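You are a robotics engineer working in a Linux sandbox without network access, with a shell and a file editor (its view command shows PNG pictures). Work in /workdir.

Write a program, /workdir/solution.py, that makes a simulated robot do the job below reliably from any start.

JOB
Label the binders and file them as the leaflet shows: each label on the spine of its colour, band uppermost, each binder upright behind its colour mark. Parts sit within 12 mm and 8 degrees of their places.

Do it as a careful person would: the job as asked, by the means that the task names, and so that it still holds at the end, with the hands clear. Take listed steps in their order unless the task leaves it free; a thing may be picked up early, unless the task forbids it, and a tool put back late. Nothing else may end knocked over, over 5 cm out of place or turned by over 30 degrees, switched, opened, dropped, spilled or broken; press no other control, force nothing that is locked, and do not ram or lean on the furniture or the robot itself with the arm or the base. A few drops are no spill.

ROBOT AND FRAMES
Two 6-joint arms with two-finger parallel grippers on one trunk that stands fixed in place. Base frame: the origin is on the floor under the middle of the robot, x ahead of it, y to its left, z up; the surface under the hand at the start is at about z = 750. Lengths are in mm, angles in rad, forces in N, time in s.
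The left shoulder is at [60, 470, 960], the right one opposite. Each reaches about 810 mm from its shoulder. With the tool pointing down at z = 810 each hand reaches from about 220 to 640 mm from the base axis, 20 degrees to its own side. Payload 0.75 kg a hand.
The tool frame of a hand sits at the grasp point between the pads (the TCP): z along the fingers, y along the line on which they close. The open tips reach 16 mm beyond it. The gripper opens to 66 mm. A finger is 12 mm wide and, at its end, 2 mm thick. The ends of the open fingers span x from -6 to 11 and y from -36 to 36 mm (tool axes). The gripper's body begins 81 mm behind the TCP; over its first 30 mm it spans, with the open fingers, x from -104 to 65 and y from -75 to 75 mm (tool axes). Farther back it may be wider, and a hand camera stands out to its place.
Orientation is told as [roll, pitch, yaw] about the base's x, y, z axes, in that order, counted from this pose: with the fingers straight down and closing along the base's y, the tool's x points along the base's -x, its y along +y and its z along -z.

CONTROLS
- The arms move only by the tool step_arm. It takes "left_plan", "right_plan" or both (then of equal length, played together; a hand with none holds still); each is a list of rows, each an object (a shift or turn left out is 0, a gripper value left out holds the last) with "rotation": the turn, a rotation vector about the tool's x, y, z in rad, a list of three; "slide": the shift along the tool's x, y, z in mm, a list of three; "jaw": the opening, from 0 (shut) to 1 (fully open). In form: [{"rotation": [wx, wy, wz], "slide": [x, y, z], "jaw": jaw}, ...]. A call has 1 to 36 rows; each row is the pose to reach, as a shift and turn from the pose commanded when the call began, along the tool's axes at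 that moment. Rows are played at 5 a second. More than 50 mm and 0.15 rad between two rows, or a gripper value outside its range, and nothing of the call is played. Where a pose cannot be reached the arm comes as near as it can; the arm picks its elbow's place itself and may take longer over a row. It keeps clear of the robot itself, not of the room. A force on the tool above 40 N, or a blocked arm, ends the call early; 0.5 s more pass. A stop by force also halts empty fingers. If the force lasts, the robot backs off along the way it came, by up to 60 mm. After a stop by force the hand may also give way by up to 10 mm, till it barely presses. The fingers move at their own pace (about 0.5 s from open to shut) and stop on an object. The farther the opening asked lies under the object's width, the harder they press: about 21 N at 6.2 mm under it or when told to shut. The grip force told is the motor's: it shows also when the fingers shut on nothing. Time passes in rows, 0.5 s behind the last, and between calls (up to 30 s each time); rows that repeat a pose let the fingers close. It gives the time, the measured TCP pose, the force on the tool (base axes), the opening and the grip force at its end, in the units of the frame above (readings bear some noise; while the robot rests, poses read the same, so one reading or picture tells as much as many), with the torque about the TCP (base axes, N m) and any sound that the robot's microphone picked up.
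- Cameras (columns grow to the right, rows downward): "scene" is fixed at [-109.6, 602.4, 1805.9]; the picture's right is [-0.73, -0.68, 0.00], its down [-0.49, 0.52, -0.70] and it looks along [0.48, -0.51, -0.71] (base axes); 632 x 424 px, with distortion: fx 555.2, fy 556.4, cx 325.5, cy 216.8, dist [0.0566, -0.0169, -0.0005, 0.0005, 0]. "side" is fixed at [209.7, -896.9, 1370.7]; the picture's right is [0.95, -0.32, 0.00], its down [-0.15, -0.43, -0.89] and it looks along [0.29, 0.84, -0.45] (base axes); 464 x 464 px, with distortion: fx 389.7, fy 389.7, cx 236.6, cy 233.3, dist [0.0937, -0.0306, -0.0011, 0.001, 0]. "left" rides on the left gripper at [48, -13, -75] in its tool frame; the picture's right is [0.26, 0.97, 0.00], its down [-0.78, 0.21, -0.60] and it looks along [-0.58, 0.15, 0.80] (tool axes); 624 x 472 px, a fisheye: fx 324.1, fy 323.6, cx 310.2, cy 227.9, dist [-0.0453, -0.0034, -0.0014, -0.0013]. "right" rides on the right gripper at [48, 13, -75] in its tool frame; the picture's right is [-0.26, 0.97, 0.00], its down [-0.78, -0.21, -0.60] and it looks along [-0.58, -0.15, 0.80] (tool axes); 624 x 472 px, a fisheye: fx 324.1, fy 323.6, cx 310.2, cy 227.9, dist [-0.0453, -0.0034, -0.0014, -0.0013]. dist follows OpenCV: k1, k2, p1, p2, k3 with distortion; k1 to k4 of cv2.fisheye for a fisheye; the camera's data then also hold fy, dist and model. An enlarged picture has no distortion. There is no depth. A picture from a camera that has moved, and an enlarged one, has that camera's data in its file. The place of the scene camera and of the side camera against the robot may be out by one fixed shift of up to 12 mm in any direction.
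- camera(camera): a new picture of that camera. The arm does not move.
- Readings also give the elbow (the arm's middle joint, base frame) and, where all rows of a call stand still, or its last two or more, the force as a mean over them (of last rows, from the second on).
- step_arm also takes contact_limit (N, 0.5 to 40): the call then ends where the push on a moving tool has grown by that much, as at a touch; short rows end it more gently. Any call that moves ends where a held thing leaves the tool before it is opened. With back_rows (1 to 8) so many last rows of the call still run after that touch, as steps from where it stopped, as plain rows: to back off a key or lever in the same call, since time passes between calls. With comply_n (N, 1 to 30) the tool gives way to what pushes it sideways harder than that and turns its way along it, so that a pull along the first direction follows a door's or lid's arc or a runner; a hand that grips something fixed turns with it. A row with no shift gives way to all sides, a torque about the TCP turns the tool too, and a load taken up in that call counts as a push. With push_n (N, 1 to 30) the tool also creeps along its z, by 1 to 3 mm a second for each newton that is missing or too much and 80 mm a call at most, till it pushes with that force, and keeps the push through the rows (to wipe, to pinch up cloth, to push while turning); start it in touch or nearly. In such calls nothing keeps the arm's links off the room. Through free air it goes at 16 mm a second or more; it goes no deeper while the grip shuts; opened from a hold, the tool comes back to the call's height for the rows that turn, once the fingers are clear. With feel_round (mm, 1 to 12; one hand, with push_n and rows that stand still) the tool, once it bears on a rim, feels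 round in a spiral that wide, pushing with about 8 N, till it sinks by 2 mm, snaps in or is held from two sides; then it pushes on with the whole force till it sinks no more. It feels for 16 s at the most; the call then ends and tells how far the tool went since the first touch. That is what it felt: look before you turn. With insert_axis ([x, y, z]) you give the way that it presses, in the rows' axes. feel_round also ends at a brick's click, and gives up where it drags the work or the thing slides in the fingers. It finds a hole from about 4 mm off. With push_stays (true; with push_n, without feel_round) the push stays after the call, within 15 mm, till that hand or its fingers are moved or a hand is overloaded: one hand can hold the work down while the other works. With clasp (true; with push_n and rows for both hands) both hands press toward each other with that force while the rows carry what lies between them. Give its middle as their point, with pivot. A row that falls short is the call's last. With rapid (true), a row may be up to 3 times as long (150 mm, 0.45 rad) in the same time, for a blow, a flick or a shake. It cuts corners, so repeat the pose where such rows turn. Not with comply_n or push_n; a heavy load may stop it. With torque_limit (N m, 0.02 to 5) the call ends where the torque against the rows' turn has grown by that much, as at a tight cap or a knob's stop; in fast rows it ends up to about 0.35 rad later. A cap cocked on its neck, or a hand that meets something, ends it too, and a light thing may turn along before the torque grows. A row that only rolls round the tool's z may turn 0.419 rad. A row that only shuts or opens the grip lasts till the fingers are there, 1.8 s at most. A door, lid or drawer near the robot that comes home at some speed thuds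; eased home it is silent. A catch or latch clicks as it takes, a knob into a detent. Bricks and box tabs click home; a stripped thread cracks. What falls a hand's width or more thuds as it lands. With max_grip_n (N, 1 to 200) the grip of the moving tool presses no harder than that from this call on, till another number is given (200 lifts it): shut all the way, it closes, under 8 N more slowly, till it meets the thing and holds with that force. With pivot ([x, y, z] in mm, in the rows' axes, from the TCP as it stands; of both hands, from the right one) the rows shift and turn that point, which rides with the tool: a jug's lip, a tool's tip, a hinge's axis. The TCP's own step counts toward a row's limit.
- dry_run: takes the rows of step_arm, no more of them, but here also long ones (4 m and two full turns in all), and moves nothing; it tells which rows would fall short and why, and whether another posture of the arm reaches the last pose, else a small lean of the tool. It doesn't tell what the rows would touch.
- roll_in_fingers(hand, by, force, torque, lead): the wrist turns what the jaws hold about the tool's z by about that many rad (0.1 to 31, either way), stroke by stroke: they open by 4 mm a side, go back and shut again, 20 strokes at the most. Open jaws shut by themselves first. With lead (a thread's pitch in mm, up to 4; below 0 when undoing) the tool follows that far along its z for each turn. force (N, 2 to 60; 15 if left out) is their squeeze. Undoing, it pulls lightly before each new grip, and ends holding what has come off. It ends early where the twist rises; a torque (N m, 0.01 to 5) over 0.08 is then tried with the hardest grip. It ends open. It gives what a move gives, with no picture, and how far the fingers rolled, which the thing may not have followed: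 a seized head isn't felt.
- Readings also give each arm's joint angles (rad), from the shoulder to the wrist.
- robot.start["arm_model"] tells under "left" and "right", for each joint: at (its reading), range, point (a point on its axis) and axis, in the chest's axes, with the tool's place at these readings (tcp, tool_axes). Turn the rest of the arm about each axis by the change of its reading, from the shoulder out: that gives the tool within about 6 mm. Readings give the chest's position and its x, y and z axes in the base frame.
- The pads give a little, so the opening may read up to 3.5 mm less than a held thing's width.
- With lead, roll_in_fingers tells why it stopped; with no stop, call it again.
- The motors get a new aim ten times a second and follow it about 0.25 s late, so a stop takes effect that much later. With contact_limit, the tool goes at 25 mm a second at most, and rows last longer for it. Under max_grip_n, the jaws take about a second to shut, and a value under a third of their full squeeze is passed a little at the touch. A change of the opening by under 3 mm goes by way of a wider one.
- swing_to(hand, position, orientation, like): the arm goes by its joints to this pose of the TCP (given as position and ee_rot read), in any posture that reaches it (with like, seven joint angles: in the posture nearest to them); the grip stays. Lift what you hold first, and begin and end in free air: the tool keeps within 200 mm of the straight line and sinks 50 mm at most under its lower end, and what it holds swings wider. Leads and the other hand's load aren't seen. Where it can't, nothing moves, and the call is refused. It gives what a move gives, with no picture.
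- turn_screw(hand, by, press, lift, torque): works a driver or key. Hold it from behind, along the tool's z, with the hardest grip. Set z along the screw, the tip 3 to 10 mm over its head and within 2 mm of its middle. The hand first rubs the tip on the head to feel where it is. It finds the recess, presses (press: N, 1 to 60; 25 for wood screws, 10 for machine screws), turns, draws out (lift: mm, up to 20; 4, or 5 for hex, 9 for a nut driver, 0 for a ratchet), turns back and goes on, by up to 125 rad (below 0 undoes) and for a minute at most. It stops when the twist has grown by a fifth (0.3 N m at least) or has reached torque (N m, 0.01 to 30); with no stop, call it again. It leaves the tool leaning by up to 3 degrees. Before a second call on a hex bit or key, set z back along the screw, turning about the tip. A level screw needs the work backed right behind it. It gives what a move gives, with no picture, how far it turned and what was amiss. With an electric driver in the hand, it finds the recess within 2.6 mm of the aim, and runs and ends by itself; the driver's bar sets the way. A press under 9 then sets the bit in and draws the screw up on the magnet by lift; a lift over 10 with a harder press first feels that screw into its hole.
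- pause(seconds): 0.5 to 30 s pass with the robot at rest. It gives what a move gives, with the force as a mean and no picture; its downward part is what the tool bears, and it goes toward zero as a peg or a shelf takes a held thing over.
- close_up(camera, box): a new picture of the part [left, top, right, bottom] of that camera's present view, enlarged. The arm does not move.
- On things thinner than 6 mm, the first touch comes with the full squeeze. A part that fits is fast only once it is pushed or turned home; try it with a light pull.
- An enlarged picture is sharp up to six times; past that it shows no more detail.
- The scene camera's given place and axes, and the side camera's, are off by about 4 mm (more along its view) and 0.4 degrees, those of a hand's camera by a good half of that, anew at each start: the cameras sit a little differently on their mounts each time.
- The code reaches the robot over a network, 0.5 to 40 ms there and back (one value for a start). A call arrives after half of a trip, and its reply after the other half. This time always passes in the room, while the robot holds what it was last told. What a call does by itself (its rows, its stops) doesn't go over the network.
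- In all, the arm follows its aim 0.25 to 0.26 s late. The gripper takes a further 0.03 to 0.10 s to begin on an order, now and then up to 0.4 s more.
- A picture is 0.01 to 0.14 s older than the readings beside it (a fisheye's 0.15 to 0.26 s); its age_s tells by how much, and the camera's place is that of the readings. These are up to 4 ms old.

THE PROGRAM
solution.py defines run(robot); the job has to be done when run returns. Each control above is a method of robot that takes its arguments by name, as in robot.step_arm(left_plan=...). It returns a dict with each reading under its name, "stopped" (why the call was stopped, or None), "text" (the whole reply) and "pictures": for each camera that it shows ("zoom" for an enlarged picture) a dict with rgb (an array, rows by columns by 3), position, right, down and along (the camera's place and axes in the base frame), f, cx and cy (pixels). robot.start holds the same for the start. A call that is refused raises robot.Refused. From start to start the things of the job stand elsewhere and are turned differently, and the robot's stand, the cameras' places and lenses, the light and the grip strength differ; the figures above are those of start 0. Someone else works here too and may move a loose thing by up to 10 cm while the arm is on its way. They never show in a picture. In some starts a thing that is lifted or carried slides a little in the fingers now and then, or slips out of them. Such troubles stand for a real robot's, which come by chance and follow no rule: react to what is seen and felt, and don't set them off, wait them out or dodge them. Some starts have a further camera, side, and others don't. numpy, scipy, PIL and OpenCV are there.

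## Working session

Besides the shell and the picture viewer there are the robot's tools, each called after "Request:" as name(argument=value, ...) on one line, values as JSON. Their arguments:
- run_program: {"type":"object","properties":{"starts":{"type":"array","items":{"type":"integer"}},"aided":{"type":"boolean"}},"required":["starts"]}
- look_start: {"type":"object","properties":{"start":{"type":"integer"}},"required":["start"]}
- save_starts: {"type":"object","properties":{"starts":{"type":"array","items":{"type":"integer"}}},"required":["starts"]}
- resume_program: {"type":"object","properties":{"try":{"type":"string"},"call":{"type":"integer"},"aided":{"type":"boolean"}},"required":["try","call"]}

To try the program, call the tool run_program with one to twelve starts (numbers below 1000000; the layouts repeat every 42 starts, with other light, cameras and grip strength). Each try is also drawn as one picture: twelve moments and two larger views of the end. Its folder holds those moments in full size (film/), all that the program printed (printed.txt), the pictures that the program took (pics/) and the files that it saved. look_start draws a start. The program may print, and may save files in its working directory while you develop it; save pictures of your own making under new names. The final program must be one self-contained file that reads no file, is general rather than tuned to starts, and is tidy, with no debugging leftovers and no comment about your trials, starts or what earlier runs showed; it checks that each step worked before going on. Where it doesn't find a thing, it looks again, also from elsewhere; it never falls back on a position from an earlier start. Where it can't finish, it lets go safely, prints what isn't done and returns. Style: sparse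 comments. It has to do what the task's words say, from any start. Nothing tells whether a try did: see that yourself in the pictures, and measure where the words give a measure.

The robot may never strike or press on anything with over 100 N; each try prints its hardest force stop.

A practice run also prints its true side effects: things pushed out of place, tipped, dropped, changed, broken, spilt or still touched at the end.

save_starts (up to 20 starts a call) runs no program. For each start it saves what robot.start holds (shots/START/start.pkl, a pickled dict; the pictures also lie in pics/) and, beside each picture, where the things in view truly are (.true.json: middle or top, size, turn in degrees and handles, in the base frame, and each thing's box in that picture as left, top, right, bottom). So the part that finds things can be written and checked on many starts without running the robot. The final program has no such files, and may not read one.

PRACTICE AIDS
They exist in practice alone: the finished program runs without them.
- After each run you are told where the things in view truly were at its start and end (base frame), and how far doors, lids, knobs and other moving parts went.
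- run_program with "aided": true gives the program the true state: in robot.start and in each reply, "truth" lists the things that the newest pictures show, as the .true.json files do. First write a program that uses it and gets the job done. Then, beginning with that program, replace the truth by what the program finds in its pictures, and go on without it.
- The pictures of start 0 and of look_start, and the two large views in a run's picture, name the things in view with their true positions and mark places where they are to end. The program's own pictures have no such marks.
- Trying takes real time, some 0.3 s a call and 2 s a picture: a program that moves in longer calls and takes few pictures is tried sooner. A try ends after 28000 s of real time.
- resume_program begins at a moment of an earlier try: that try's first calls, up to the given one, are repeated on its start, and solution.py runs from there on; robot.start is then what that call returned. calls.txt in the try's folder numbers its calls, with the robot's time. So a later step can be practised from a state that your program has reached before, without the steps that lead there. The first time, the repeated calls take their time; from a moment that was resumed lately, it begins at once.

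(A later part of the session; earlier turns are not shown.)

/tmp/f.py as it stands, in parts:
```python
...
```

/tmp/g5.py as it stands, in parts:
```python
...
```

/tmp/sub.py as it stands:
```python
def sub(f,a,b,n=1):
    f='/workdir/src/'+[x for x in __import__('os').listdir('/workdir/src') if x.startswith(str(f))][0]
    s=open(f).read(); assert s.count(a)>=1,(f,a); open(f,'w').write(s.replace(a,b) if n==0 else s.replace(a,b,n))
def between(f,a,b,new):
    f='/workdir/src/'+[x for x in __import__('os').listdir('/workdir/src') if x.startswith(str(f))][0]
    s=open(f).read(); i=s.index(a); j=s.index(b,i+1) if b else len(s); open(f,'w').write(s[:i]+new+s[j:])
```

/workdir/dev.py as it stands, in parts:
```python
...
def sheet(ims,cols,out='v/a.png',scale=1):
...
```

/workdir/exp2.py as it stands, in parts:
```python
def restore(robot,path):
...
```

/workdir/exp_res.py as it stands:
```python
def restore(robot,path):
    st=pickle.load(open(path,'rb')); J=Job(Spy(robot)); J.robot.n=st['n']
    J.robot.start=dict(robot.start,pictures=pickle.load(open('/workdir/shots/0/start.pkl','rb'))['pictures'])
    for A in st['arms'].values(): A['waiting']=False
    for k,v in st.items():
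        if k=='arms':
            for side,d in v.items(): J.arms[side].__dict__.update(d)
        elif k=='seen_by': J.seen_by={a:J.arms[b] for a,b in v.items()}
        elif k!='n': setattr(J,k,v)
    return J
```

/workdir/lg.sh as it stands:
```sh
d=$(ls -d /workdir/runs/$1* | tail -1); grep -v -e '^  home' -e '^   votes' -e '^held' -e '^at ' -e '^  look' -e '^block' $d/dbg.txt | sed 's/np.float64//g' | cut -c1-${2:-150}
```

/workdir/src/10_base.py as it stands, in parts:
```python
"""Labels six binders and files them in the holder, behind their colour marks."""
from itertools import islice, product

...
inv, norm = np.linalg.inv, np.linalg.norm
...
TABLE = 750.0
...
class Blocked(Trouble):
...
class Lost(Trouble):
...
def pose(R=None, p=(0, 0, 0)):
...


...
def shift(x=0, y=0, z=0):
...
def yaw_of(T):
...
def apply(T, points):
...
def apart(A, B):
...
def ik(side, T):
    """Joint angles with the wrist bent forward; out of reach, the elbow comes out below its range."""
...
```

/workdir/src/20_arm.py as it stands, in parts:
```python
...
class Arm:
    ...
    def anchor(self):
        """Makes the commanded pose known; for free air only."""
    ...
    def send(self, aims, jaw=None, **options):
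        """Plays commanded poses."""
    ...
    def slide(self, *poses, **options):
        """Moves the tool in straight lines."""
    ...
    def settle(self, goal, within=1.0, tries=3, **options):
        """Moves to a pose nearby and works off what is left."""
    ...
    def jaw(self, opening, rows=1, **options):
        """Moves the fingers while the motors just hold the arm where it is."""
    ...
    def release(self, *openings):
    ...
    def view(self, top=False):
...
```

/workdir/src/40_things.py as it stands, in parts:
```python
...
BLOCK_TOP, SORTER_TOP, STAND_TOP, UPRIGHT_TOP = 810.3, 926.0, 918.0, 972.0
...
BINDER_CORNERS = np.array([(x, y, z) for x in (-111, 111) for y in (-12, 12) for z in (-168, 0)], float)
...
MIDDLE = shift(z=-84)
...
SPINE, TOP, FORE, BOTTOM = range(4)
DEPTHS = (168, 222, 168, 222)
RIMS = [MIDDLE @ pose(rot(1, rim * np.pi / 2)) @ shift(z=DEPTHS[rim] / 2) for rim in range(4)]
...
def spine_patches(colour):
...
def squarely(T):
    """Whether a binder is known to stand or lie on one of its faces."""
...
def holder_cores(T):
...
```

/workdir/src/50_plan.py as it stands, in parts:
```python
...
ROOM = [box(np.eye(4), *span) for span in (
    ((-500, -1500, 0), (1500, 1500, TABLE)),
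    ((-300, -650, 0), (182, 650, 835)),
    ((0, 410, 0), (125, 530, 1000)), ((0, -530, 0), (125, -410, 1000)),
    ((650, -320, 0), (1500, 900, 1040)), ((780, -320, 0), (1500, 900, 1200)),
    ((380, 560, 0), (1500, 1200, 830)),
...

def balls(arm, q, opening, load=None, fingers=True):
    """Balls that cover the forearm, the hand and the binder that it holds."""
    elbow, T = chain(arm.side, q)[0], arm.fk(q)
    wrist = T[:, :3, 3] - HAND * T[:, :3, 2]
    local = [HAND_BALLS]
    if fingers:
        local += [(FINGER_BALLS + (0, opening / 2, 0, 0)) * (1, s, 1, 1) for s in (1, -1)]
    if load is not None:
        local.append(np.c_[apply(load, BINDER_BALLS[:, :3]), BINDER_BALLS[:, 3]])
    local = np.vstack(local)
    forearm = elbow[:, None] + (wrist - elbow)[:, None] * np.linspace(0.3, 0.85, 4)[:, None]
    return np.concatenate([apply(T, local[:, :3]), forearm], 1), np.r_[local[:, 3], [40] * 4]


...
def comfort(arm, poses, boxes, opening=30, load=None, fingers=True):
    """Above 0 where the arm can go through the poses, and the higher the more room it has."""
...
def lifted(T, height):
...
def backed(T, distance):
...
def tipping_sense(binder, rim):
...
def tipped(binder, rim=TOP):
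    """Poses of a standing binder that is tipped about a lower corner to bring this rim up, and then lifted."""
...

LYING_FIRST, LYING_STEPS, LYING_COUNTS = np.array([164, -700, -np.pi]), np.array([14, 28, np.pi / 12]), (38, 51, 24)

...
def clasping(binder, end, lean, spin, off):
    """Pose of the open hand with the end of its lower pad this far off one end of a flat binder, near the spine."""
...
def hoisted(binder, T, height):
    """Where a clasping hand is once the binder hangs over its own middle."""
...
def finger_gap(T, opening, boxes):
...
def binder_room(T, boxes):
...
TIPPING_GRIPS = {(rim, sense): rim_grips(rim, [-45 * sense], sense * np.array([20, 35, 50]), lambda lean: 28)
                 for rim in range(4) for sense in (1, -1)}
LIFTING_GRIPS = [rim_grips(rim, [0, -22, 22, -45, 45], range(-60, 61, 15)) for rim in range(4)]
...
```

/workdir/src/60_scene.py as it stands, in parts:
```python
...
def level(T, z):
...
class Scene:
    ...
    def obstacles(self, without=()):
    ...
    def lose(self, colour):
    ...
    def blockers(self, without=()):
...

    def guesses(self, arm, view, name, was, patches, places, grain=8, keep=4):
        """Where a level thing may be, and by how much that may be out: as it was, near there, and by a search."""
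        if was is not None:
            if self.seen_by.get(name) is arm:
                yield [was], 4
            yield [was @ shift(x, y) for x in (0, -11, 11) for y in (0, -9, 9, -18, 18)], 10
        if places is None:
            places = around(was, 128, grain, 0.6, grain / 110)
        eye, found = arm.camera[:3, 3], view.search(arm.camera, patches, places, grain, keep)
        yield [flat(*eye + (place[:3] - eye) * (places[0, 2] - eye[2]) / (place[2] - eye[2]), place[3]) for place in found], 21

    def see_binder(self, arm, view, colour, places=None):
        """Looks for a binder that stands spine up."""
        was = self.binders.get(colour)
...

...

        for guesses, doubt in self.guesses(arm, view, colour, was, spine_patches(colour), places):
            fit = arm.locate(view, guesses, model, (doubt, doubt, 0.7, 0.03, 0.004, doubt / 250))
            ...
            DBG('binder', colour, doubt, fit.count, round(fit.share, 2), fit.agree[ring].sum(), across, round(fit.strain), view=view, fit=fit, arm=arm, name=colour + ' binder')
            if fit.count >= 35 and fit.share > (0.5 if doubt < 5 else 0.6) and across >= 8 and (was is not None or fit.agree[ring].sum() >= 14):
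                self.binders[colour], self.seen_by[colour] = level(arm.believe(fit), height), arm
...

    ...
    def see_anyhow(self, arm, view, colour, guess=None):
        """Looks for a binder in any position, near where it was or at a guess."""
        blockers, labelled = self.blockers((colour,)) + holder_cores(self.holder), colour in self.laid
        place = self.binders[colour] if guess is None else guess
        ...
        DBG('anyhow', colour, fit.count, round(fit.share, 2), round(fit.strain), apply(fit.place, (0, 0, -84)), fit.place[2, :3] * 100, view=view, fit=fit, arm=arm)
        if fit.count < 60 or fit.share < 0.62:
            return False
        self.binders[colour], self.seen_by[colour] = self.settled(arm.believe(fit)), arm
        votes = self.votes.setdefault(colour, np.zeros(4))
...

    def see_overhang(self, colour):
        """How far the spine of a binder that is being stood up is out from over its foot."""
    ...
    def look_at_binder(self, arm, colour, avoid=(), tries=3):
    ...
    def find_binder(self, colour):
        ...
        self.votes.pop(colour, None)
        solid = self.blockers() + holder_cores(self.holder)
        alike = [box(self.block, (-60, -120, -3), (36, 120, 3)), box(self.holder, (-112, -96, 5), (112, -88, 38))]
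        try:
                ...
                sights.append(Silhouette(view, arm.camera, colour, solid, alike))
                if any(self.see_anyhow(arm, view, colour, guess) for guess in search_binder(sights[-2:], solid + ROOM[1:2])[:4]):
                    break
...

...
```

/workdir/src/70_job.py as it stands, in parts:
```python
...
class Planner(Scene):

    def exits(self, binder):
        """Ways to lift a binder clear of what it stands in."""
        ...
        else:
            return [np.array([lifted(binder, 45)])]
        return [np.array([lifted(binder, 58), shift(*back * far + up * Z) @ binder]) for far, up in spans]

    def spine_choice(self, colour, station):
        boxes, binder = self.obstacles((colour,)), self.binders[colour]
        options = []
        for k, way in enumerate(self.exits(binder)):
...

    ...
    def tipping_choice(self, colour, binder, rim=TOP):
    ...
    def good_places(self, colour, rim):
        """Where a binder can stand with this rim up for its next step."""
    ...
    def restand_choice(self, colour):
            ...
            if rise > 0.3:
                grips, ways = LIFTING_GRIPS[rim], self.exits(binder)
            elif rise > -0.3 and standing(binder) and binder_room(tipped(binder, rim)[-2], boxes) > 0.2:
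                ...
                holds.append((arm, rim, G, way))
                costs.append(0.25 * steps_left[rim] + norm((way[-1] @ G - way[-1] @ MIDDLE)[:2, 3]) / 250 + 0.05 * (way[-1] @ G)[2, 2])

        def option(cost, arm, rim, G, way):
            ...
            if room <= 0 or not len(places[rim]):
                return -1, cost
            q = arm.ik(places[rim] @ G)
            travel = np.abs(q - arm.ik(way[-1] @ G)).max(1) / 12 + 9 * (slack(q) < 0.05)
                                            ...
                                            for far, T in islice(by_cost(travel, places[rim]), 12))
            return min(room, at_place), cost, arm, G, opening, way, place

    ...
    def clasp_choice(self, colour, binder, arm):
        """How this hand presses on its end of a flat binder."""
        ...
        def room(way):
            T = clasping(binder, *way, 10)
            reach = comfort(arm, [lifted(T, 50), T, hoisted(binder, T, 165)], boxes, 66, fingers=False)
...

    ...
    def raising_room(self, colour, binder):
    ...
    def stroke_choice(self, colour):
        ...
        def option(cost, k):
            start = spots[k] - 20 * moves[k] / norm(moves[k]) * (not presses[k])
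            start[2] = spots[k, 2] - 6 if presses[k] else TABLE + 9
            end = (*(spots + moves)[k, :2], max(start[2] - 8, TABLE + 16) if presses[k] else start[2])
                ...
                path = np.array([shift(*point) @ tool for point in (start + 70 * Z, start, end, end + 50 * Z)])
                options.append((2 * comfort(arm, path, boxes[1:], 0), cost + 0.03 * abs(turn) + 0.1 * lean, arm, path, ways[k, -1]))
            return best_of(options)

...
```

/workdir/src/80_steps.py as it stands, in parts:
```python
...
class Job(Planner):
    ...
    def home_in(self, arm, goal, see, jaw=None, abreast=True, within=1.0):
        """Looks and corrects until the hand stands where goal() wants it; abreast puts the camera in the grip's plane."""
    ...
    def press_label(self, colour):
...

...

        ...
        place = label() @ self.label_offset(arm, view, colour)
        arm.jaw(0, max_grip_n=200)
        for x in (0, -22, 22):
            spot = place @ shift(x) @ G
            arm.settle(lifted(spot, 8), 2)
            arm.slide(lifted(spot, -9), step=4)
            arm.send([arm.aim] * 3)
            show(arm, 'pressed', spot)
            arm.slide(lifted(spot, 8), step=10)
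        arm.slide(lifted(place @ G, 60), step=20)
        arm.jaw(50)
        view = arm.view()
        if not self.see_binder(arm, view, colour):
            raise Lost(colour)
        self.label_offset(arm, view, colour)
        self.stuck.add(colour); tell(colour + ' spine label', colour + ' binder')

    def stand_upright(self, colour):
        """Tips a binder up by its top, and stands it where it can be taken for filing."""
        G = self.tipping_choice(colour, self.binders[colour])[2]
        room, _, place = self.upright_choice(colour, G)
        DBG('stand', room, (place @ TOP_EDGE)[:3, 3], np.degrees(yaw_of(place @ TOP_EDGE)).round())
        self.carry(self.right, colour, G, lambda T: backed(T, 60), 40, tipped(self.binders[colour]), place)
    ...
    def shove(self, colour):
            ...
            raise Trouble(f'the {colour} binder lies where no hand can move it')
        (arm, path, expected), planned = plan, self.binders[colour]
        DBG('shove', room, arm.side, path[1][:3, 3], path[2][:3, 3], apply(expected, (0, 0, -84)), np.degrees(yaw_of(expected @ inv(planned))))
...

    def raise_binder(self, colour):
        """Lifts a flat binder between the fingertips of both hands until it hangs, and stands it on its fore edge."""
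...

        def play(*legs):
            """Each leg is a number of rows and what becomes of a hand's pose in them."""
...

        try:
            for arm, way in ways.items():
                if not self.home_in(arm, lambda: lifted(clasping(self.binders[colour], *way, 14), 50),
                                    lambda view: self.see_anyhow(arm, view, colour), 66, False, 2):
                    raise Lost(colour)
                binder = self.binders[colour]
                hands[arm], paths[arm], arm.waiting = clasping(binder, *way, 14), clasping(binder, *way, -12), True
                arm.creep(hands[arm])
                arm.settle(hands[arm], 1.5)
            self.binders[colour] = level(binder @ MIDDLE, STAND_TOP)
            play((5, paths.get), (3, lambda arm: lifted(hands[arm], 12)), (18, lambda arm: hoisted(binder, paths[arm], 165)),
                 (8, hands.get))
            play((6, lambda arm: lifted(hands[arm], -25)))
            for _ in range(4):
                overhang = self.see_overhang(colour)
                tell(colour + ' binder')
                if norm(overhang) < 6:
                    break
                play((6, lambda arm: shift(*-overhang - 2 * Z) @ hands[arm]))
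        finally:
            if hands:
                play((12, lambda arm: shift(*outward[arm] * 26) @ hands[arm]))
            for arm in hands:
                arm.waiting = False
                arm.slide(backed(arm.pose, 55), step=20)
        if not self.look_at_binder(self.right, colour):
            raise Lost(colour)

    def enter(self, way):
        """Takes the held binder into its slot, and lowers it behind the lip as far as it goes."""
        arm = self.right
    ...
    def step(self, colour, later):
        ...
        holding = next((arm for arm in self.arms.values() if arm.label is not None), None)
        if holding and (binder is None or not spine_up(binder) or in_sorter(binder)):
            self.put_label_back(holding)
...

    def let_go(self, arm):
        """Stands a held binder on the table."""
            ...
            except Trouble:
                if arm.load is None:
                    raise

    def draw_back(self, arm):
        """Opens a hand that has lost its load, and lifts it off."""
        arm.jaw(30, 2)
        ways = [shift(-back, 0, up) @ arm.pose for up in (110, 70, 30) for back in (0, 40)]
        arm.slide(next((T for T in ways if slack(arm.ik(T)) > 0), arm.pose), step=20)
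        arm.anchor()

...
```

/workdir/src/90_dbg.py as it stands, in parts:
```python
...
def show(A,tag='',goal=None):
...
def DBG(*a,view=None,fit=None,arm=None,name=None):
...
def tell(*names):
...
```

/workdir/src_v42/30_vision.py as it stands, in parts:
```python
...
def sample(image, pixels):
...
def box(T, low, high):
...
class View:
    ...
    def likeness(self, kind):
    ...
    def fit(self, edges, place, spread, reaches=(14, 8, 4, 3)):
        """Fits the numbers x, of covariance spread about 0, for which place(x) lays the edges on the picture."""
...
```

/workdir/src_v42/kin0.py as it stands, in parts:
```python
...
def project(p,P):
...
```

```bash
cd /workdir; bash lg.sh 046; echo; bash lg.sh 047
```

```text
-- step 51 
binder orange 21 11 0.06 8 5 0 | err [ 44.  124.1] 99.2 #54
   search -112.0 -112.0 -112.0 -112.0 -111.0 -111.0 -111.0 -111.0 
anyhow orange 162 0.99 0 [309.2  87.4 806.7] [ 39.4 -91.9   0.5]  #54
anyhow orange 240 0.83 0 [305.9  78.6 802.1] [ 38.2 -92.4   0. ]  #57
found orange [305.9  78.6 802.1] [-38.2  92.4   0. ] [ 18.   0.   0. -32.] 
   true ('orange binder', [307.0, 79.0, 802.0], 134.0, 112) 
-- step 57 
restand 0.5701721701791029 left [-107.2    0.  -114.2] 3 [ 330. -140.  861.] 
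anyhow orange 128 0.91 0 [311.8  84.  803.8] [-35.1  93.7   0. ]  #61
anyhow orange 139 0.93 0 [312.8  87.  801.5] [-37.3  92.8   0. ]  #64
!!!!! the left arm finds no free way stepping>step>restand>carry>set_down>go>route>route>route call 70 
   at l 97.3 [270.4 182.6 882.1]  F [ 3.8 -2.8 -7.6] o 21.4 29.6   
   at r 67.3 [ 330.9 -468.8 1180.9]  F [4.5 0.7 5.8] o 66.0 0.0   
-- step 72 
binder orange 21 4 0.05 0 0 0 | err [ -0.7 123. ] -103.3 #75
binder orange 21 4 0.09 0 4 0 | err [ 43.9 190.2] -5.0 #78
binder orange 21 48 0.65 26 22 0 | err [-63.3 131.8] -111.8 #81
-- step 81 
station 0.8606561476855943 [ 280. -100.] -78.0 
!!!!! the left arm finds no free way stepping>step>bring>carry>grip_binder>home_in>go>route>route>route call 81 
   at l 154.3 [ 516.5  225.6 1059.3]  F [ 2.6 -0.2  0.8] o 21.4 30.1   
   at r 67.3 [ 330.9 -468.8 1180.9]  F [4.5 0.7 5.8] o 66.0 0.0   
down l 168.6 [421.9  40.7 877.3] e [ 0.3 -1.2 10.6] 1.3 F [-1.2  1.8  8.5] o 21.4 29.5   
anyhow orange 156 0.76 1 [351.3 -39.3 833.9] [  -0.    -0.1 -100. ]  #94
   true ('orange spine label', [547.0, -19.0, 810.0], -75.0, 0) ('orange binder', [352.0, -41.0, 834.0], -42.0, 90) 
-- step 94 
restand 1.0 right [   0.4    0.  -160.5] 2 [330. -60. 834.] 
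anyhow orange 70 1.0 1 [353.5 -41.2 834.1] [  -0.    0. -100.]  #98
down r 197.2 [329.9 -60.8 912.5] e [-0.7 -1.2  0.4] 0.2 F [1.3 1.  1.9] o 21.4 29.8   
anyhow orange 157 0.78 2 [329.9 -63.3 833.8] [  -0.     0.2 -100. ]  #115
   true ('orange spine label', [547.0, -19.0, 810.0], -75.0, 0) ('orange binder', [329.0, -61.0, 834.0], -50.0, 90) 
-- step 115 
restand 1.0 right [   0.4    0.  -160.5] 2 [330. -60. 834.] 
anyhow orange 53 0.84 1 [330.4 -63.8 834.2] [  -0.    0. -100.]  #118
!!!!! the orange binder is not where it was stepping>step>restand>carry>grip_binder call 118 
   at l 182.8 [ 330.9  427.4 1169.2]  F [ 5.  -1.   4.5] o 66.0 0.0   
   at r 211.7 [328.1 -85.5 970.3]  F [5.8 8.1 0.9] o 38.4 0.1   
-- step 118 
binder orange 21 21 0.64 5 12 0 | err [263.9 348.1] -86.8 #121
   search -75.0 -75.0 -75.0 -75.0 -75.0 -75.0 -75.0 -74.0 
anyhow orange 128 0.81 0 [328.7 -61.5 834. ] [   0.    -0.1 -100. ]  #121
anyhow orange 156 0.76 1 [330.1 -60.6 834. ] [   0.     0.2 -100. ]  #124
found orange [330.1 -60.6 834. ] [   0.    0. -100.] [ 13.  -1. -62. -76.] 
   true ('orange binder', [329.0, -61.0, 834.0], -50.0, 90) 
-- step 124 
restand 1.0 right [   0.4    0.  -160.5] 2 [330. -60. 834.] 
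anyhow orange 56 0.88 1 [330.9 -61.4 834.2] [  -0.    0. -100.]  #127
!!!!! the orange binder is not where it was stepping>step>restand>carry>grip_binder call 127 
   at l 182.8 [ 330.9  427.4 1169.2]  F [ 5.  -1.   4.5] o 66.0 0.0   
   at r 230.7 [327.5 -83.5 970.1]  F [ 3.2  6.2 -0.3] o 38.4 0.0   
-- step 127 
binder orange 21 78 0.67 14 24 0 | err [133.1 411.6] -32.6 #130
-- step 130 
station 0.6965254215496384 [ 250. -100.] -95.0 
binder orange 10 46 0.96 0 32 0 | err [131.1 394. ] -32.6 #134
binder orange 4 92 0.95 0 24 0 | err [131.3 394. ] -32.6 #137
!!!!! the left arm was stopped stepping>step>bring>carry>set_down>go>follow>send call 145 
   at l 255.9 [356.9 -44.3 962.8]  F [  8.6 -13.6   0.3] o 21.8 30.1 stopped in row 21 (left hand): the arm was blocked; the commanded pose is now the
   at r 237.6 [ 327.8 -468.5 1179.9]  F [ 0.3  1.5 -2.5] o 65.6 0.0   
fell short l 257.9 [327.1 -76.2 974.7] e [ 2.1  0.7 29.1] 2.6 F [-6.7 13.  -4.8] o 21.4 30.3  ['stops so far: 1'] 
down l 263.3 [323.9 -79.3 913.1] e [-1.1 -2.4  2.5] 0.9 F [ 4.2 -6.4 10.8] o 21.4 29.6  ['stops so far: 1'] 
binder orange 4 46 0.34 12 21 0 | err [ 40.2 127.5] -65.5 #159
binder orange 10 71 0.55 12 16 0 | err [ 38.6 124.9] -65.2 #159
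binder orange 21 19 0.1 0 13 0 | err [18.9  3.1] -100.7 #159
!!!!! the orange binder is not where it was recover>let_go>set_down call 159 
   at l 268.0 [320.3 -61.5 965.2]  F [ 1.2 -2.8 -3.6] o 44.5 0.0  ['stops so far: 1'] 
   at r 237.6 [ 327.8 -468.5 1179.9]  F [ 0.3  1.5 -2.5] o 65.6 0.0   

-- step 140 
binder orange 21 38 0.23 8 10 1 | err [369.6 464.3] -36.4 #143
   search -193.0 -192.0 -192.0 -192.0 -192.0 -192.0 -192.0 -191.0 
anyhow orange 152 0.86 0 [ 237.6 -476.4  803.4] [ -0.7 -83.2  55.5]  #143
anyhow orange 139 1.0 0 [ 241.  -478.5  806.3] [ -0.  -85.   52.6]  #146
anyhow orange 129 0.66 0 [ 249.2 -474.9  794.1] [  0.8 -79.2  61.1]  #149
anyhow orange 197 0.74 0 [ 255.  -471.4  785.4] [  3.2 -80.2  59.7]  #152
anyhow orange 121 1.0 0 [ 245.1 -478.2  803.5] [ -0.9 -85.1  52.5]  #155
found orange [ 245.1 -478.2  803.5] [ -0.9 -85.1  52.5] [ -64. -142. -124.  -64.] 
   true ('orange binder', [245.0, -475.0, 803.0], -1.0, 90) 
-- step 155 
restand -1 
shove 1.9912749298497854 right [ 283.5 -451.7  804.4] [ 303.9 -267.2  796.4] [ 266.1 -294.5  803.5] 1.3268660964679306 
anyhow orange 63 1.0 0 [ 243.4 -475.9  803.3] [ -0.7 -85.3  52.3]  #158
touch r 227.2 [ 290.5 -448.3  810.5] e [8.6 1.  6.2] 1.9 F [-2.1  0.2 26.7] o 0.0 25.4   
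shoved r 231.9 [ 303.1 -265.1  795.5] e [ 0.8 -0.2 -0.9] 0.3 F [-3.9 -4.8  2.1] o 0.0 25.2   
anyhow orange 11 0.08 0 [ 251.2 -277.   809.8] [  2.  -86.5  50.1]  #166
-- step 166 
binder orange 21 0 0.0 0 0 0 | err [ 67.  407.3] -94.3 #169
   search -134.0 -134.0 -134.0 -134.0 -134.0 -134.0 -133.0 -133.0 
anyhow orange 52 1.0 0 [ 277.7 -395.5  807.3] [  2.7 -84.1 -54.1]  #169
anyhow orange 52 1.0 0 [ 277.2 -395.6  807.1] [ -2.6  83.9 -54.3]  #169
anyhow orange 51 1.0 0 [ 276.9 -395.1  806.1] [ -2.2  83.7 -54.6]  #169
anyhow orange 52 1.0 0 [ 277.5 -397.1  813.6] [ -6.2  84.5 -53.1]  #169
binder orange 21 1 0.02 0 1 0 | err [228.5 414.3] -66.3 #172
   search -252.0 -251.0 -251.0 -251.0 -251.0 -250.0 -250.0 -249.0 
anyhow orange 149 0.78 0 [ 277.9 -393.9  805.4] [ -1.2 -85.2 -52.3]  #172
anyhow orange 98 1.0 0 [ 277.9 -394.7  804.6] [  1.1 -83.9 -54.4]  #175
anyhow orange 156 0.76 0 [ 277.8 -394.7  802.2] [  0.4 -83.9 -54.4]  #178
found orange [ 277.8 -394.7  802.2] [  0.4 -83.9 -54.4] [  0. -48. -66. -20.] 
   true ('orange binder', [282.0, -394.0, 804.0], 26.0, 90) 
-- step 178 
restand -1 
shove 1.912095486817452 right [ 267.2 -254.2  774.3] [ 353.4 -341.3  774.3] [ 301.4 -457.2  802.2] -23.17035868796696 
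anyhow orange 75 1.0 0 [ 281.3 -393.9  804.1] [  1.  -83.9 -54.4]  #181
touch r 270.3 [ 271.6 -253.1  773.8] e [ 0.8  0.2 -0.5] 0.2 F [0.7 1.4 4.1] o 0.0 25.4   
shoved r 273.5 [ 358.2 -338.7  774.8] e [1.2 1.7 0.5] 0.3 F [-5.1  0.   2.9] o 0.0 26.0   
anyhow orange 101 1.0 1 [ 294.2 -460.9  761. ] [  -0. -100.   -0.]  #189
   turned -32.20066298142366 
   true ('orange binder', [306.0, -461.0, 761.0], -91.0, 90) 
-- step 189 
restand -1 
shove 1.5160312491084025 right [ 310.7 -515.   781.3] [ 285.9 -307.2  781.3] [ 269.2 -253.2  761. ] 0.30847932583608856 
anyhow orange 70 0.97 0 [ 299.4 -461.6  761. ] [  -0.1 -100.    -0. ]  #192
!!!!! the right arm was stopped stepping>step>restand>shove>slide>follow>send call 196 
   at l 185.7 [ 331.5  429.  1170.6]  F [ 4.6 -1.3  4.6] o 44.2 0.2   
   at r 292.9 [ 320.3 -518.3  841.1]  F [-1.5  0.9 -3.9] o 0.0 0.0  ['stops so far: 1, the hardest at 40 N'] 
-- step 196 
restand -1 
anyhow orange 19 0.11 3 [ 275.3 -230.5  760.9] [  -0. -100.    0.]  #200
!!!!! the orange binder is not where it was stepping>step>restand>raise_binder call 200 
   at l 302.6 [ 327.3 -146.6  844.1]  F [-6.6 12.2  2. ] o 66.0 0.1  ['stops so far: 1, the hardest at 40 N'] 
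   at r 295.4 [ 330.6 -471.2 1182.6]  F [-0.2 -0.6 -4. ] o 0.0 0.0  ['stops so far: 1, the hardest at 40 N'] 
-- step 200 
binder orange 21 37 0.47 9 27 3 | err [209.2 555.2] -21.3 #204
   search -89.0 -89.0 -89.0 -89.0 -89.0 -89.0 -89.0 -89.0 
anyhow orange 70 1.0 0 [ 297.8 -461.7  761. ] [   0. -100.   -0.]  #204
anyhow orange 171 0.65 3 [ 306.  -458.2  760.7] [   0.1 -100.     0.2]  #207
anyhow orange 98 1.0 0 [ 302.6 -460.1  761.1] [   0. -100.   -0.]  #210
found orange [ 302.6 -460.1  761. ] [  -0. -100.   -0.] [ 20. -70. -32.   0.] 
   true ('orange binder', [307.0, -460.0, 761.0], -91.0, 90) 
-- step 210 
restand -1 
shove 1.6124446045443286 right [ 308.8 -394.3  781.3] [ 274.3 -196.5  781.3] [ 268.8 -262.3  761. ] 0.6079316840269611 
anyhow orange 78 1.0 0 [ 303.1 -460.1  761.1] [  -0. -100.   -0.]  #213
touch r 341.6 [ 311.1 -394.9  788.7] e [ 1.8 -0.5  7.4] 0.5 F [-6.6 -4.1 33.5] o 0.0 24.8  ['stops so far: 1, the hardest at 40 N'] 
shoved r 346.6 [ 284.1 -195.3  789.4] e [9.3 1.2 8.1] 1.4 F [-0.8 -8.  15.7] o 0.0 24.8  ['stops so far: 1, the hardest at 40 N'] 
anyhow orange 124 1.0 0 [ 274.7 -261.2  761.1] [  -0.  -100.    -0.1]  #222
   turned -0.1575568532096914 
   true ('orange binder', [280.0, -262.0, 761.0], -17.0, 90) 
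-- step 222 
restand -1 
anyhow orange 157 0.85 0 [ 281.4 -262.5  761. ] [   0. -100.    0.]  #226
!!!!! a move was refused: row 1 steps farther than a row can; nothing moved stepping>step>restand>raise_binder>play>together>step_arm call 234 
   at l 367.0 [ 334.3 -151.7  832. ]  F [-0.2 -0.6 -4.7] o 66.0 0.1  ['stops so far: 1, the hardest at 40 N'] 
   at r 353.0 [ 331.7 -468.3 1181.3]  F [-1.2 -0.4 -4.1] o 66.0 0.1  ['stops so far: 1, the hardest at 40 N'] 
-- step 234 
restand -1 
anyhow orange 197 0.79 0 [ 279.7 -262.6  760.9] [   0.1 -100.     0.1]  #237
!!!!! a move was refused: row 1 steps farther than a row can; nothing moved stepping>step>restand>raise_binder>play>together>step_arm call 243 
   at l 373.5 [ 333.3 -153.7  840.8]  F [ 0.5  1.3 -4.2] o 66.0 0.2  ['stops so far: 1, the hardest at 40 N'] 
   at r 353.0 [ 331.7 -468.3 1181.3]  F [-1.2 -0.4 -4.1] o 66.0 0.1  ['stops so far: 1, the hardest at 40 N'] 
-- step 243 
restand -1 
anyhow orange 150 0.59 1 [ 280.8 -271.   761. ] [  -0.2 -100.    -0.1]  #246
!!!!! the orange binder is not where it was stepping>step>restand>raise_binder call 246 
   at l 375.3 [ 333.6 -153.7  840.2]  F [  8.8 -16.1  -3. ] o 66.0 0.0  ['stops so far: 1, the hardest at 40 N'] 
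   at r 353.0 [ 331.7 -468.3 1181.3]  F [-1.2 -0.4 -4.1] o 66.0 0.1  ['stops so far: 1, the hardest at 40 N'] 
```

```bash
cd /workdir; sed -i "s/-e '^held' /-e '^held [tl]' /" lg.sh; grep -e "held back" runs/047*/dbg.txt | cut -c1-150; cat > /tmp/g6.py <<'EOF'
exec(open('/tmp/g5.py').read().split("if __name__=='__main__':\n  ims")[0])
def rs(run,s,name):
    import shutil; d=f'/workdir/runs/{run:03d}_start{s}/'; shutil.copy(d+name+'.pkl',d+'state0.pkl'); return restore(run,s,0)
EOF
python3 - <<'EOF'
exec(open('/tmp/g6.py').read())
J=rs(46,14,'step115'); c='orange'; B=J.binders[c]
for rim in (TOP,BOTTOM):
    print(rim,J.tipping_choice(c,B,rim)[0],binder_room(tipped(B,rim)[-2],J.obstacles((c,))),(B@RIMS[rim])[2,2]); P=J.good_places(c,rim); print(len(P), sorted(set(np.degrees([yaw_of(T@RIMS[rim]) for T in P]).round())))
    for G in TIPPING_GRIPS[rim,tipping_sense(B,rim)]:
        print('  ',round(comfort(J.right,[backed(B@G,60),B@G,*tipped(B,rim)@G],J.obstacles((c,)),fingers=False),2),round(finger_gap(B@G,38,J.obstacles((c,)))), max([comfort(J.right,[lifted(T@G,35),T@G,backed(T@G,60)],J.obstacles((c,)),44) for T in P],default=None))
J=rs(47,27,'step222'); B=J.binders[c]; print(J.raising_room(c,B),[J.clasp_choice(c,B,a) for a in J.arms.values()])
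T=clasping(B,*J.clasp_choice(c,B,J.left)[2],14); print(T[:3,3],J.left.ik(T),B)
ims=[cv2.imread(f) for f in sorted(glob.glob('runs/047_start27/pics/*left.png'))[-3:-1]]
sheet(ims,2,scale=.8)
EOF
```

```text
held back l 365.5 [ 332.3 -160.1  806.7] e [-2.3 -6.4 15.6] 1.4 F [-2.2  0.1 10. ] o 65.6 0.0  ['stops so far: 1, the hardest at 40 N'] 
held back l 372.4 [ 334.6 -155.9  832.6] e [ 1.1 -2.1  8.2] 0.7 F [ 1.1 -0.6  2.2] o 66.0 0.1  ['stops so far: 1, the hardest at 40 N'] 
1 0.4468070983462688 0.6359885941213794 -6.177625591688468e-17
153 [np.float64(-100.0), np.float64(-80.0), np.float64(-60.0), np.float64(-40.0), np.float64(-20.0), np.float64(0.0), np.float64(20.0), np.float64(40.0), np.float64(60.0), np.float64(80.0), np.float64(100.0), np.float64(120.0), np.float64(140.0)]
   0.48 49 1.0
   -1.08 35 1.0
   0.17 62 1.0
   0.45 53 1.0
   -1.21 72 1.0
   -1.08 66 1.0
3 -3.337949486531317 -0.17342059248291208 1.8424093583162e-16
153 [np.float64(-180.0), np.float64(-160.0), np.float64(-140.0), np.float64(-120.0), np.float64(-100.0), np.float64(-80.0), np.float64(-60.0), np.float64(-40.0), np.float64(80.0), np.float64(100.0), np.float64(120.0), np.float64(140.0), np.float64(160.0)]
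   -5.12 64 1.0
   -5.06 81 1.0
   -4.41 83 1.0
   -4.32 97 1.0
   -3.45 101 1.0
   -3.34 110 1.0
0.31252190794618445 [(np.float64(0.31252190794618445), 0.0, (np.float64(-1.0), 0.65, np.float64(1.2217304763960306))), (1.0, 0.0, (np.float64(1.0), 0.65, np.float64(1.2217304763960306)))]
[ 328.02 -152.48  791.18] [-1.09  1.06  0.87 -0.45  0.7   2.7 ] [[  -0.04    0.      1.    358.68]
 [  -1.     -0.     -0.04 -264.27]
 [  -0.     -1.     -0.    761.  ]
 [   0.      0.      0.      1.  ]]
```

View /workdir/v/a.png

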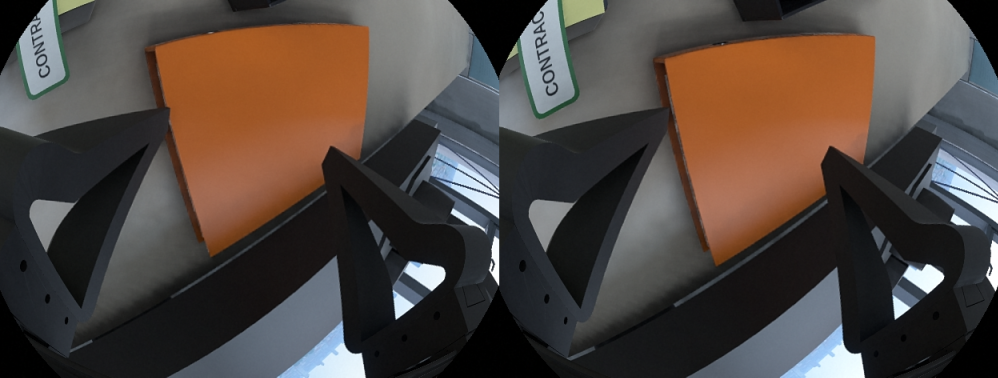

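```bash
cd /workdir; cat > /tmp/e.py <<'EOF'
exec(open('/tmp/sub.py').read())
sub(50,'LYING_FIRST, LYING','''def righted(binder, rim):
    """Poses of a leaning binder that is swung up about its foot until it hangs with this rim uppermost."""
    foot = binder @ RIMS[rim] @ shift(z=-DEPTHS[rim])
    turn, about = Rotation.align_vectors([Z], [foot[:3, 2]])[0].as_rotvec(), shift(*foot[:3, 3])
    return np.array([lifted(about @ pose(Rotation.from_rotvec(turn * share).as_matrix()) @ inv(about) @ binder, 45 * share ** 2)
                     for share in (0.25, 0.5, 0.75, 1)])


LYING_FIRST, LYING''')
sub(70,"    def exits(self, binder):","    def exits(self, binder, rim=SPINE):")
sub(70,"            return [np.array([lifted(binder, 45)])]","            return [np.array([lifted(binder, 45)]) if squarely(binder) else righted(binder, rim)]")
sub(70,"grips, ways = LIFTING_GRIPS[rim], self.exits(binder)","grips, ways = LIFTING_GRIPS[rim], [way for way in self.exits(binder, rim) if binder_room(way[-1], boxes) > -0.3]")
sub(70,"costs.append(0.25 * steps_left[rim]","costs.append(0.6 * steps_left[rim]")
sub(70,"                return -1, cost\n","                return -9, cost\n")
sub(70,"            return min(room, at_place), cost, arm","            return min(room, at_place) if at_place > 0 else -9, cost, arm")
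sub(60,'''            if fit.count >= 35 and fit.share > (0.5''','''            if any(apart(T, fit.place)[0] < 15 and spine_match(other, fit.place) > spine_match(colour, fit.place) for other, T in self.binders.items()):
                continue
            if fit.count >= 35 and fit.share > (0.5''')
sub(60,'''        for guesses, doubt in self.guesses(arm, view, colour, was, spine_patches''','''        def spine_match(kind, T):
            return sample(view.likeness(kind), view.project(apply(inv(arm.camera) @ T, spine_patches(kind)[0][0]))).mean()

        for guesses, doubt in self.guesses(arm, view, colour, was, spine_patches''')
sub(60,"blockers, labelled = self.blockers((colour,)) + holder_cores(self.holder), colour in self.laid","blockers, labelled = self.solids(colour), colour in self.laid")
sub(60,"    def guesses(self,",'''    def solids(self, without):
        """All that may hide a fallen binder."""
        return self.blockers((without,)) + holder_cores(self.holder) + [PLATFORM, box(self.block, (-31, -113, -60), (31, 113, -1))]

    def guesses(self,''')
sub(60,"        solid = self.blockers() + holder_cores(self.holder)\n","        solid = self.solids(colour)\n")
sub(60,"solid + ROOM[1:2])","solid)")
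sub(50,'''

def balls(''','''
PLATFORM = box(np.eye(4), (-300, -650, 776), (180, 650, 833))


def balls(''')
sub(60,"        if fit.count < 60 or fit.share < 0.62:\n            return False\n        self.binders[colour], self.seen_by[colour] = self.settled","        if fit.count * fit.share < (32 if guess is None else 45) or fit.share < 0.62:\n            return False\n        self.binders[colour], self.seen_by[colour] = self.settled")
between(80,'''        arm.jaw(0, max_grip_n=200)
        try:
            arm.settle(lifted(start, 25), 2)''','    def raise_binder(','''        arm.jaw(0, max_grip_n=200)
        arm.settle(lifted(start, 25), 2)
        self.lose(colour)
        try:
            arm.slide(start, step=6)
            if presses:
                arm.send([arm.aim] * 6, push_n=8)
            show(arm, 'touch', start)
            arm.send([shift(*(end - start)[:3, 3] * share) @ arm.aim for share in np.linspace(0, 1, 4 + int(apart(start, end)[0] / 8))[1:]],
                     **({'push_n': 8} if presses else {}))
            show(arm, 'shoved', end)
        finally:
            arm.slide(lifted(arm.pose, 70), step=20)
            arm.anchor()
        self.binders[colour] = change @ expected
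        if not self.look_at_binder(arm, colour, tries=1):
            self.lose(colour)
        else:
            DBG('   turned', np.degrees(yaw_of(self.binders[colour] @ inv(planned)))); tell(colour + ' binder')

''')
sub(80,"(arm, path, expected), planned","(arm, path, presses, expected), planned")
sub(80,"""            arm.send([shift(*(end - start)[:3, 3] * share) @ arm.aim for share in np.linspace(0, 1, 4 + int(apart(start, end)[0] / 8))[1:]],
                     **({'push_n': 8} if presses else {}))""","""            arm.slide(end, step=9, **({'push_n': 8} if presses else {}))""")
between(70,"            start[2] = spots[k, 2] - 6","            options = []","""            start[2] = spots[k, 2] if presses[k] else TABLE + 9
            end = np.r_[(spots + moves)[k, :2], start[2]]
""")
sub(70,"arm, path, ways[k, -1]))","arm, path, presses[k], ways[k, -1]))")
sub(70,"2 * comfort(arm, path, boxes[1:], 0), cost + 0.03 * abs(turn) + 0.1 * lean,\x00" if False else "cost + 0.03 * abs(turn) + 0.1 * lean, arm,","cost + 0.03 * abs(turn) + 0.1 * lean,\n                                arm,")
between(80,'''        try:
            for arm, way in ways.items():''','''        if not self.look_at_binder(self.right, colour):
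            raise Lost(colour)

    def enter''','''        try:
            for arm, way in ways.items():
                if not self.home_in(arm, lambda: lifted(clasping(self.binders[colour], *way, 18), 50),
                                    lambda view: self.see_anyhow(arm, view, colour), 66, False, 2):
                    raise Lost(colour)
                binder = self.binders[colour]
                hands[arm], paths[arm], arm.waiting = clasping(binder, *way, 18), clasping(binder, *way, -12), True
                arm.settle(lifted(hands[arm], 22), 2, 2, step=12)
                arm.settle(hands[arm], 1.5, step=8)
                show(arm, 'beside', hands[arm])
                if apart(arm.pose, hands[arm])[0] > 7:
                    raise Blocked(f'something is in the way of the {arm.side} hand')
            self.binders[colour] = level(binder @ MIDDLE, STAND_TOP)
            play((5, paths.get), (3, lambda arm: lifted(hands[arm], 12)), (18, lambda arm: hoisted(binder, paths[arm], 165)),
                 (8, hands.get))
            play((6, lambda arm: lifted(hands[arm], -25)))
            for _ in range(4):
                overhang = self.see_overhang(colour)
                tell(colour + ' binder')
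                if norm(overhang) < 6:
                    break
                play((6, lambda arm: shift(*-overhang - 2 * Z) @ hands[arm]))
            play((12, lambda arm: shift(*outward[arm] * 26) @ hands[arm]))
        finally:
            for arm in hands:
                arm.waiting = False
            for arm in hands:
                arm.slide(backed(arm.pose, 55), step=20)
''')
sub(70,"T = clasping(binder, *way, 10)","T = clasping(binder, *way, 14)")
sub(80,'''                if arm.load is None:
                    raise
''','''                if arm.load is None:
                    raise
        colour, height = arm.colour, apply(arm.pose @ arm.load, BINDER_CORNERS)[:, 2].min() - TABLE
        with suppress(Blocked):
            arm.slide(lifted(arm.pose, -height), step=5, contact_limit=8)
        self.last_seen[colour] = arm.pose @ arm.load
        arm.release(24, 44)
        arm.slide(backed(arm.pose, 60), step=20)
''')
sub(10,'from itertools','from contextlib import suppress\nfrom itertools')
sub(80,'''        if holding and (binder is None''','''        if self.left.load is not None or self.right.load is not None:
            self.let_go(self.left if self.right.load is None else self.right)
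        elif holding and (binder is None''')
EOF
python3 /tmp/e.py;  bash res.sh "030_start14/dropped.pkl 030_start27/dropped.pkl 030_start28/dropped.pkl" "take_label file"; grep -n "presses" src/80_steps.py
```

```text
2445 solution.py
210:        (arm, path, presses, expected), planned = plan, self.binders[colour]
223:            if presses:
226:            arm.slide(end, step=9, **({'push_n': 8} if presses else {}))
```

```bash
cd /workdir; ls; wc -l src/*.py; cat res.sh; cat mk.sh; cat lg.sh
```

```text
dev.py
exp1.py
exp2.py
exp_drop.py
exp_res.py
fit_err.py
fit_finger.py
fit_servo.py
last.sh
lg.sh
mk.sh
montage.py
pics
plan_dev.py
res.sh
runs
shots
solution.py
src
src_v25
src_v26
src_v30
src_v40
src_v42
start0
survey.py
t_kin.py
t_plan.py
t_vis.py
v
   163 src/10_base.py
   254 src/20_arm.py
   203 src/30_vision.py
   228 src/40_things.py
    70 src/45_search.py
   299 src/50_plan.py
   423 src/60_scene.py
   251 src/70_job.py
   466 src/80_steps.py
    51 src/90_dbg.py
   121 src/kin0.py
    73 src/vis0.py
  2602 total
# res.sh "run_dir/state.pkl ..." [stop]
cat > exp2.py <<E
$(cat /workdir/exp_res.py)
class Done(Exception): pass
def run(robot):
    def off(f):
        st=pickle.load(open('/workdir/runs/'+f,'rb'))
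        return sum(norm(fk(s,a['q'])[:3,3]-robot.start[s+'_position']) for s,a in st['arms'].items())
    f='/workdir/runs/'+min('$1'.split(),key=off); d=f.rsplit('/',1)[0]+'/'; S=restore(robot,f)
    order=sorted(LEAFLET_MARKS, key=lambda colour: S.marks[colour]*S.near_side); c=[c for c in order if c not in S.filed][0]
    S.places_on_block.update(S.labels)
    if f.endswith('dropped.pkl'):
        e=[e for e in pickle.load(open(d+'log.pkl','rb')) if e['tag'][0]=='around'][0]; c=e['tag'][1]
        S.last_seen[c+' label'*(c in S.binders)]=e['place']
    def stop(*a): raise Done
    for name in '$2'.split(): setattr(S,name,stop)
    step=S.step
    def stepping(*a):
        snapshot(S,f'step{S.robot.n}.pkl'); DBG('-- step',S.robot.n); step(*a)
    S.step=stepping
    try:
        if hasattr(S,'trouble'):
            kind,d=S.trouble; t=Exception.__new__(globals()[kind]); t.__dict__.update(d); del S.trouble
            if 'arm' in d: t.arm=S.arms[d['arm']]
            S.attempt(S.recover,t)
        S.finish(c,[k for k in order if k!=c and k not in S.filed]); print('filed',S.filed)
    except Done: print('reached',S.robot.n)
    except Exception as e:
        import traceback; print(traceback.format_exc()[-900:])
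    finally: dump()
E
bash /workdir/mk.sh exp2.py
cd /workdir; cat src/[1-8][05]_*.py src/90_dbg.py ${1:-exp1.py} > solution.py; python3 -c "import solution" && wc -l solution.py
d=$(ls -d /workdir/runs/$1* | tail -1); grep -v -e '^  home' -e '^   votes' -e '^held [tl]' -e '^at ' -e '^  look' -e '^block' $d/dbg.txt | sed 's/np.float64//g' | cut -c1-${2:-150}
```

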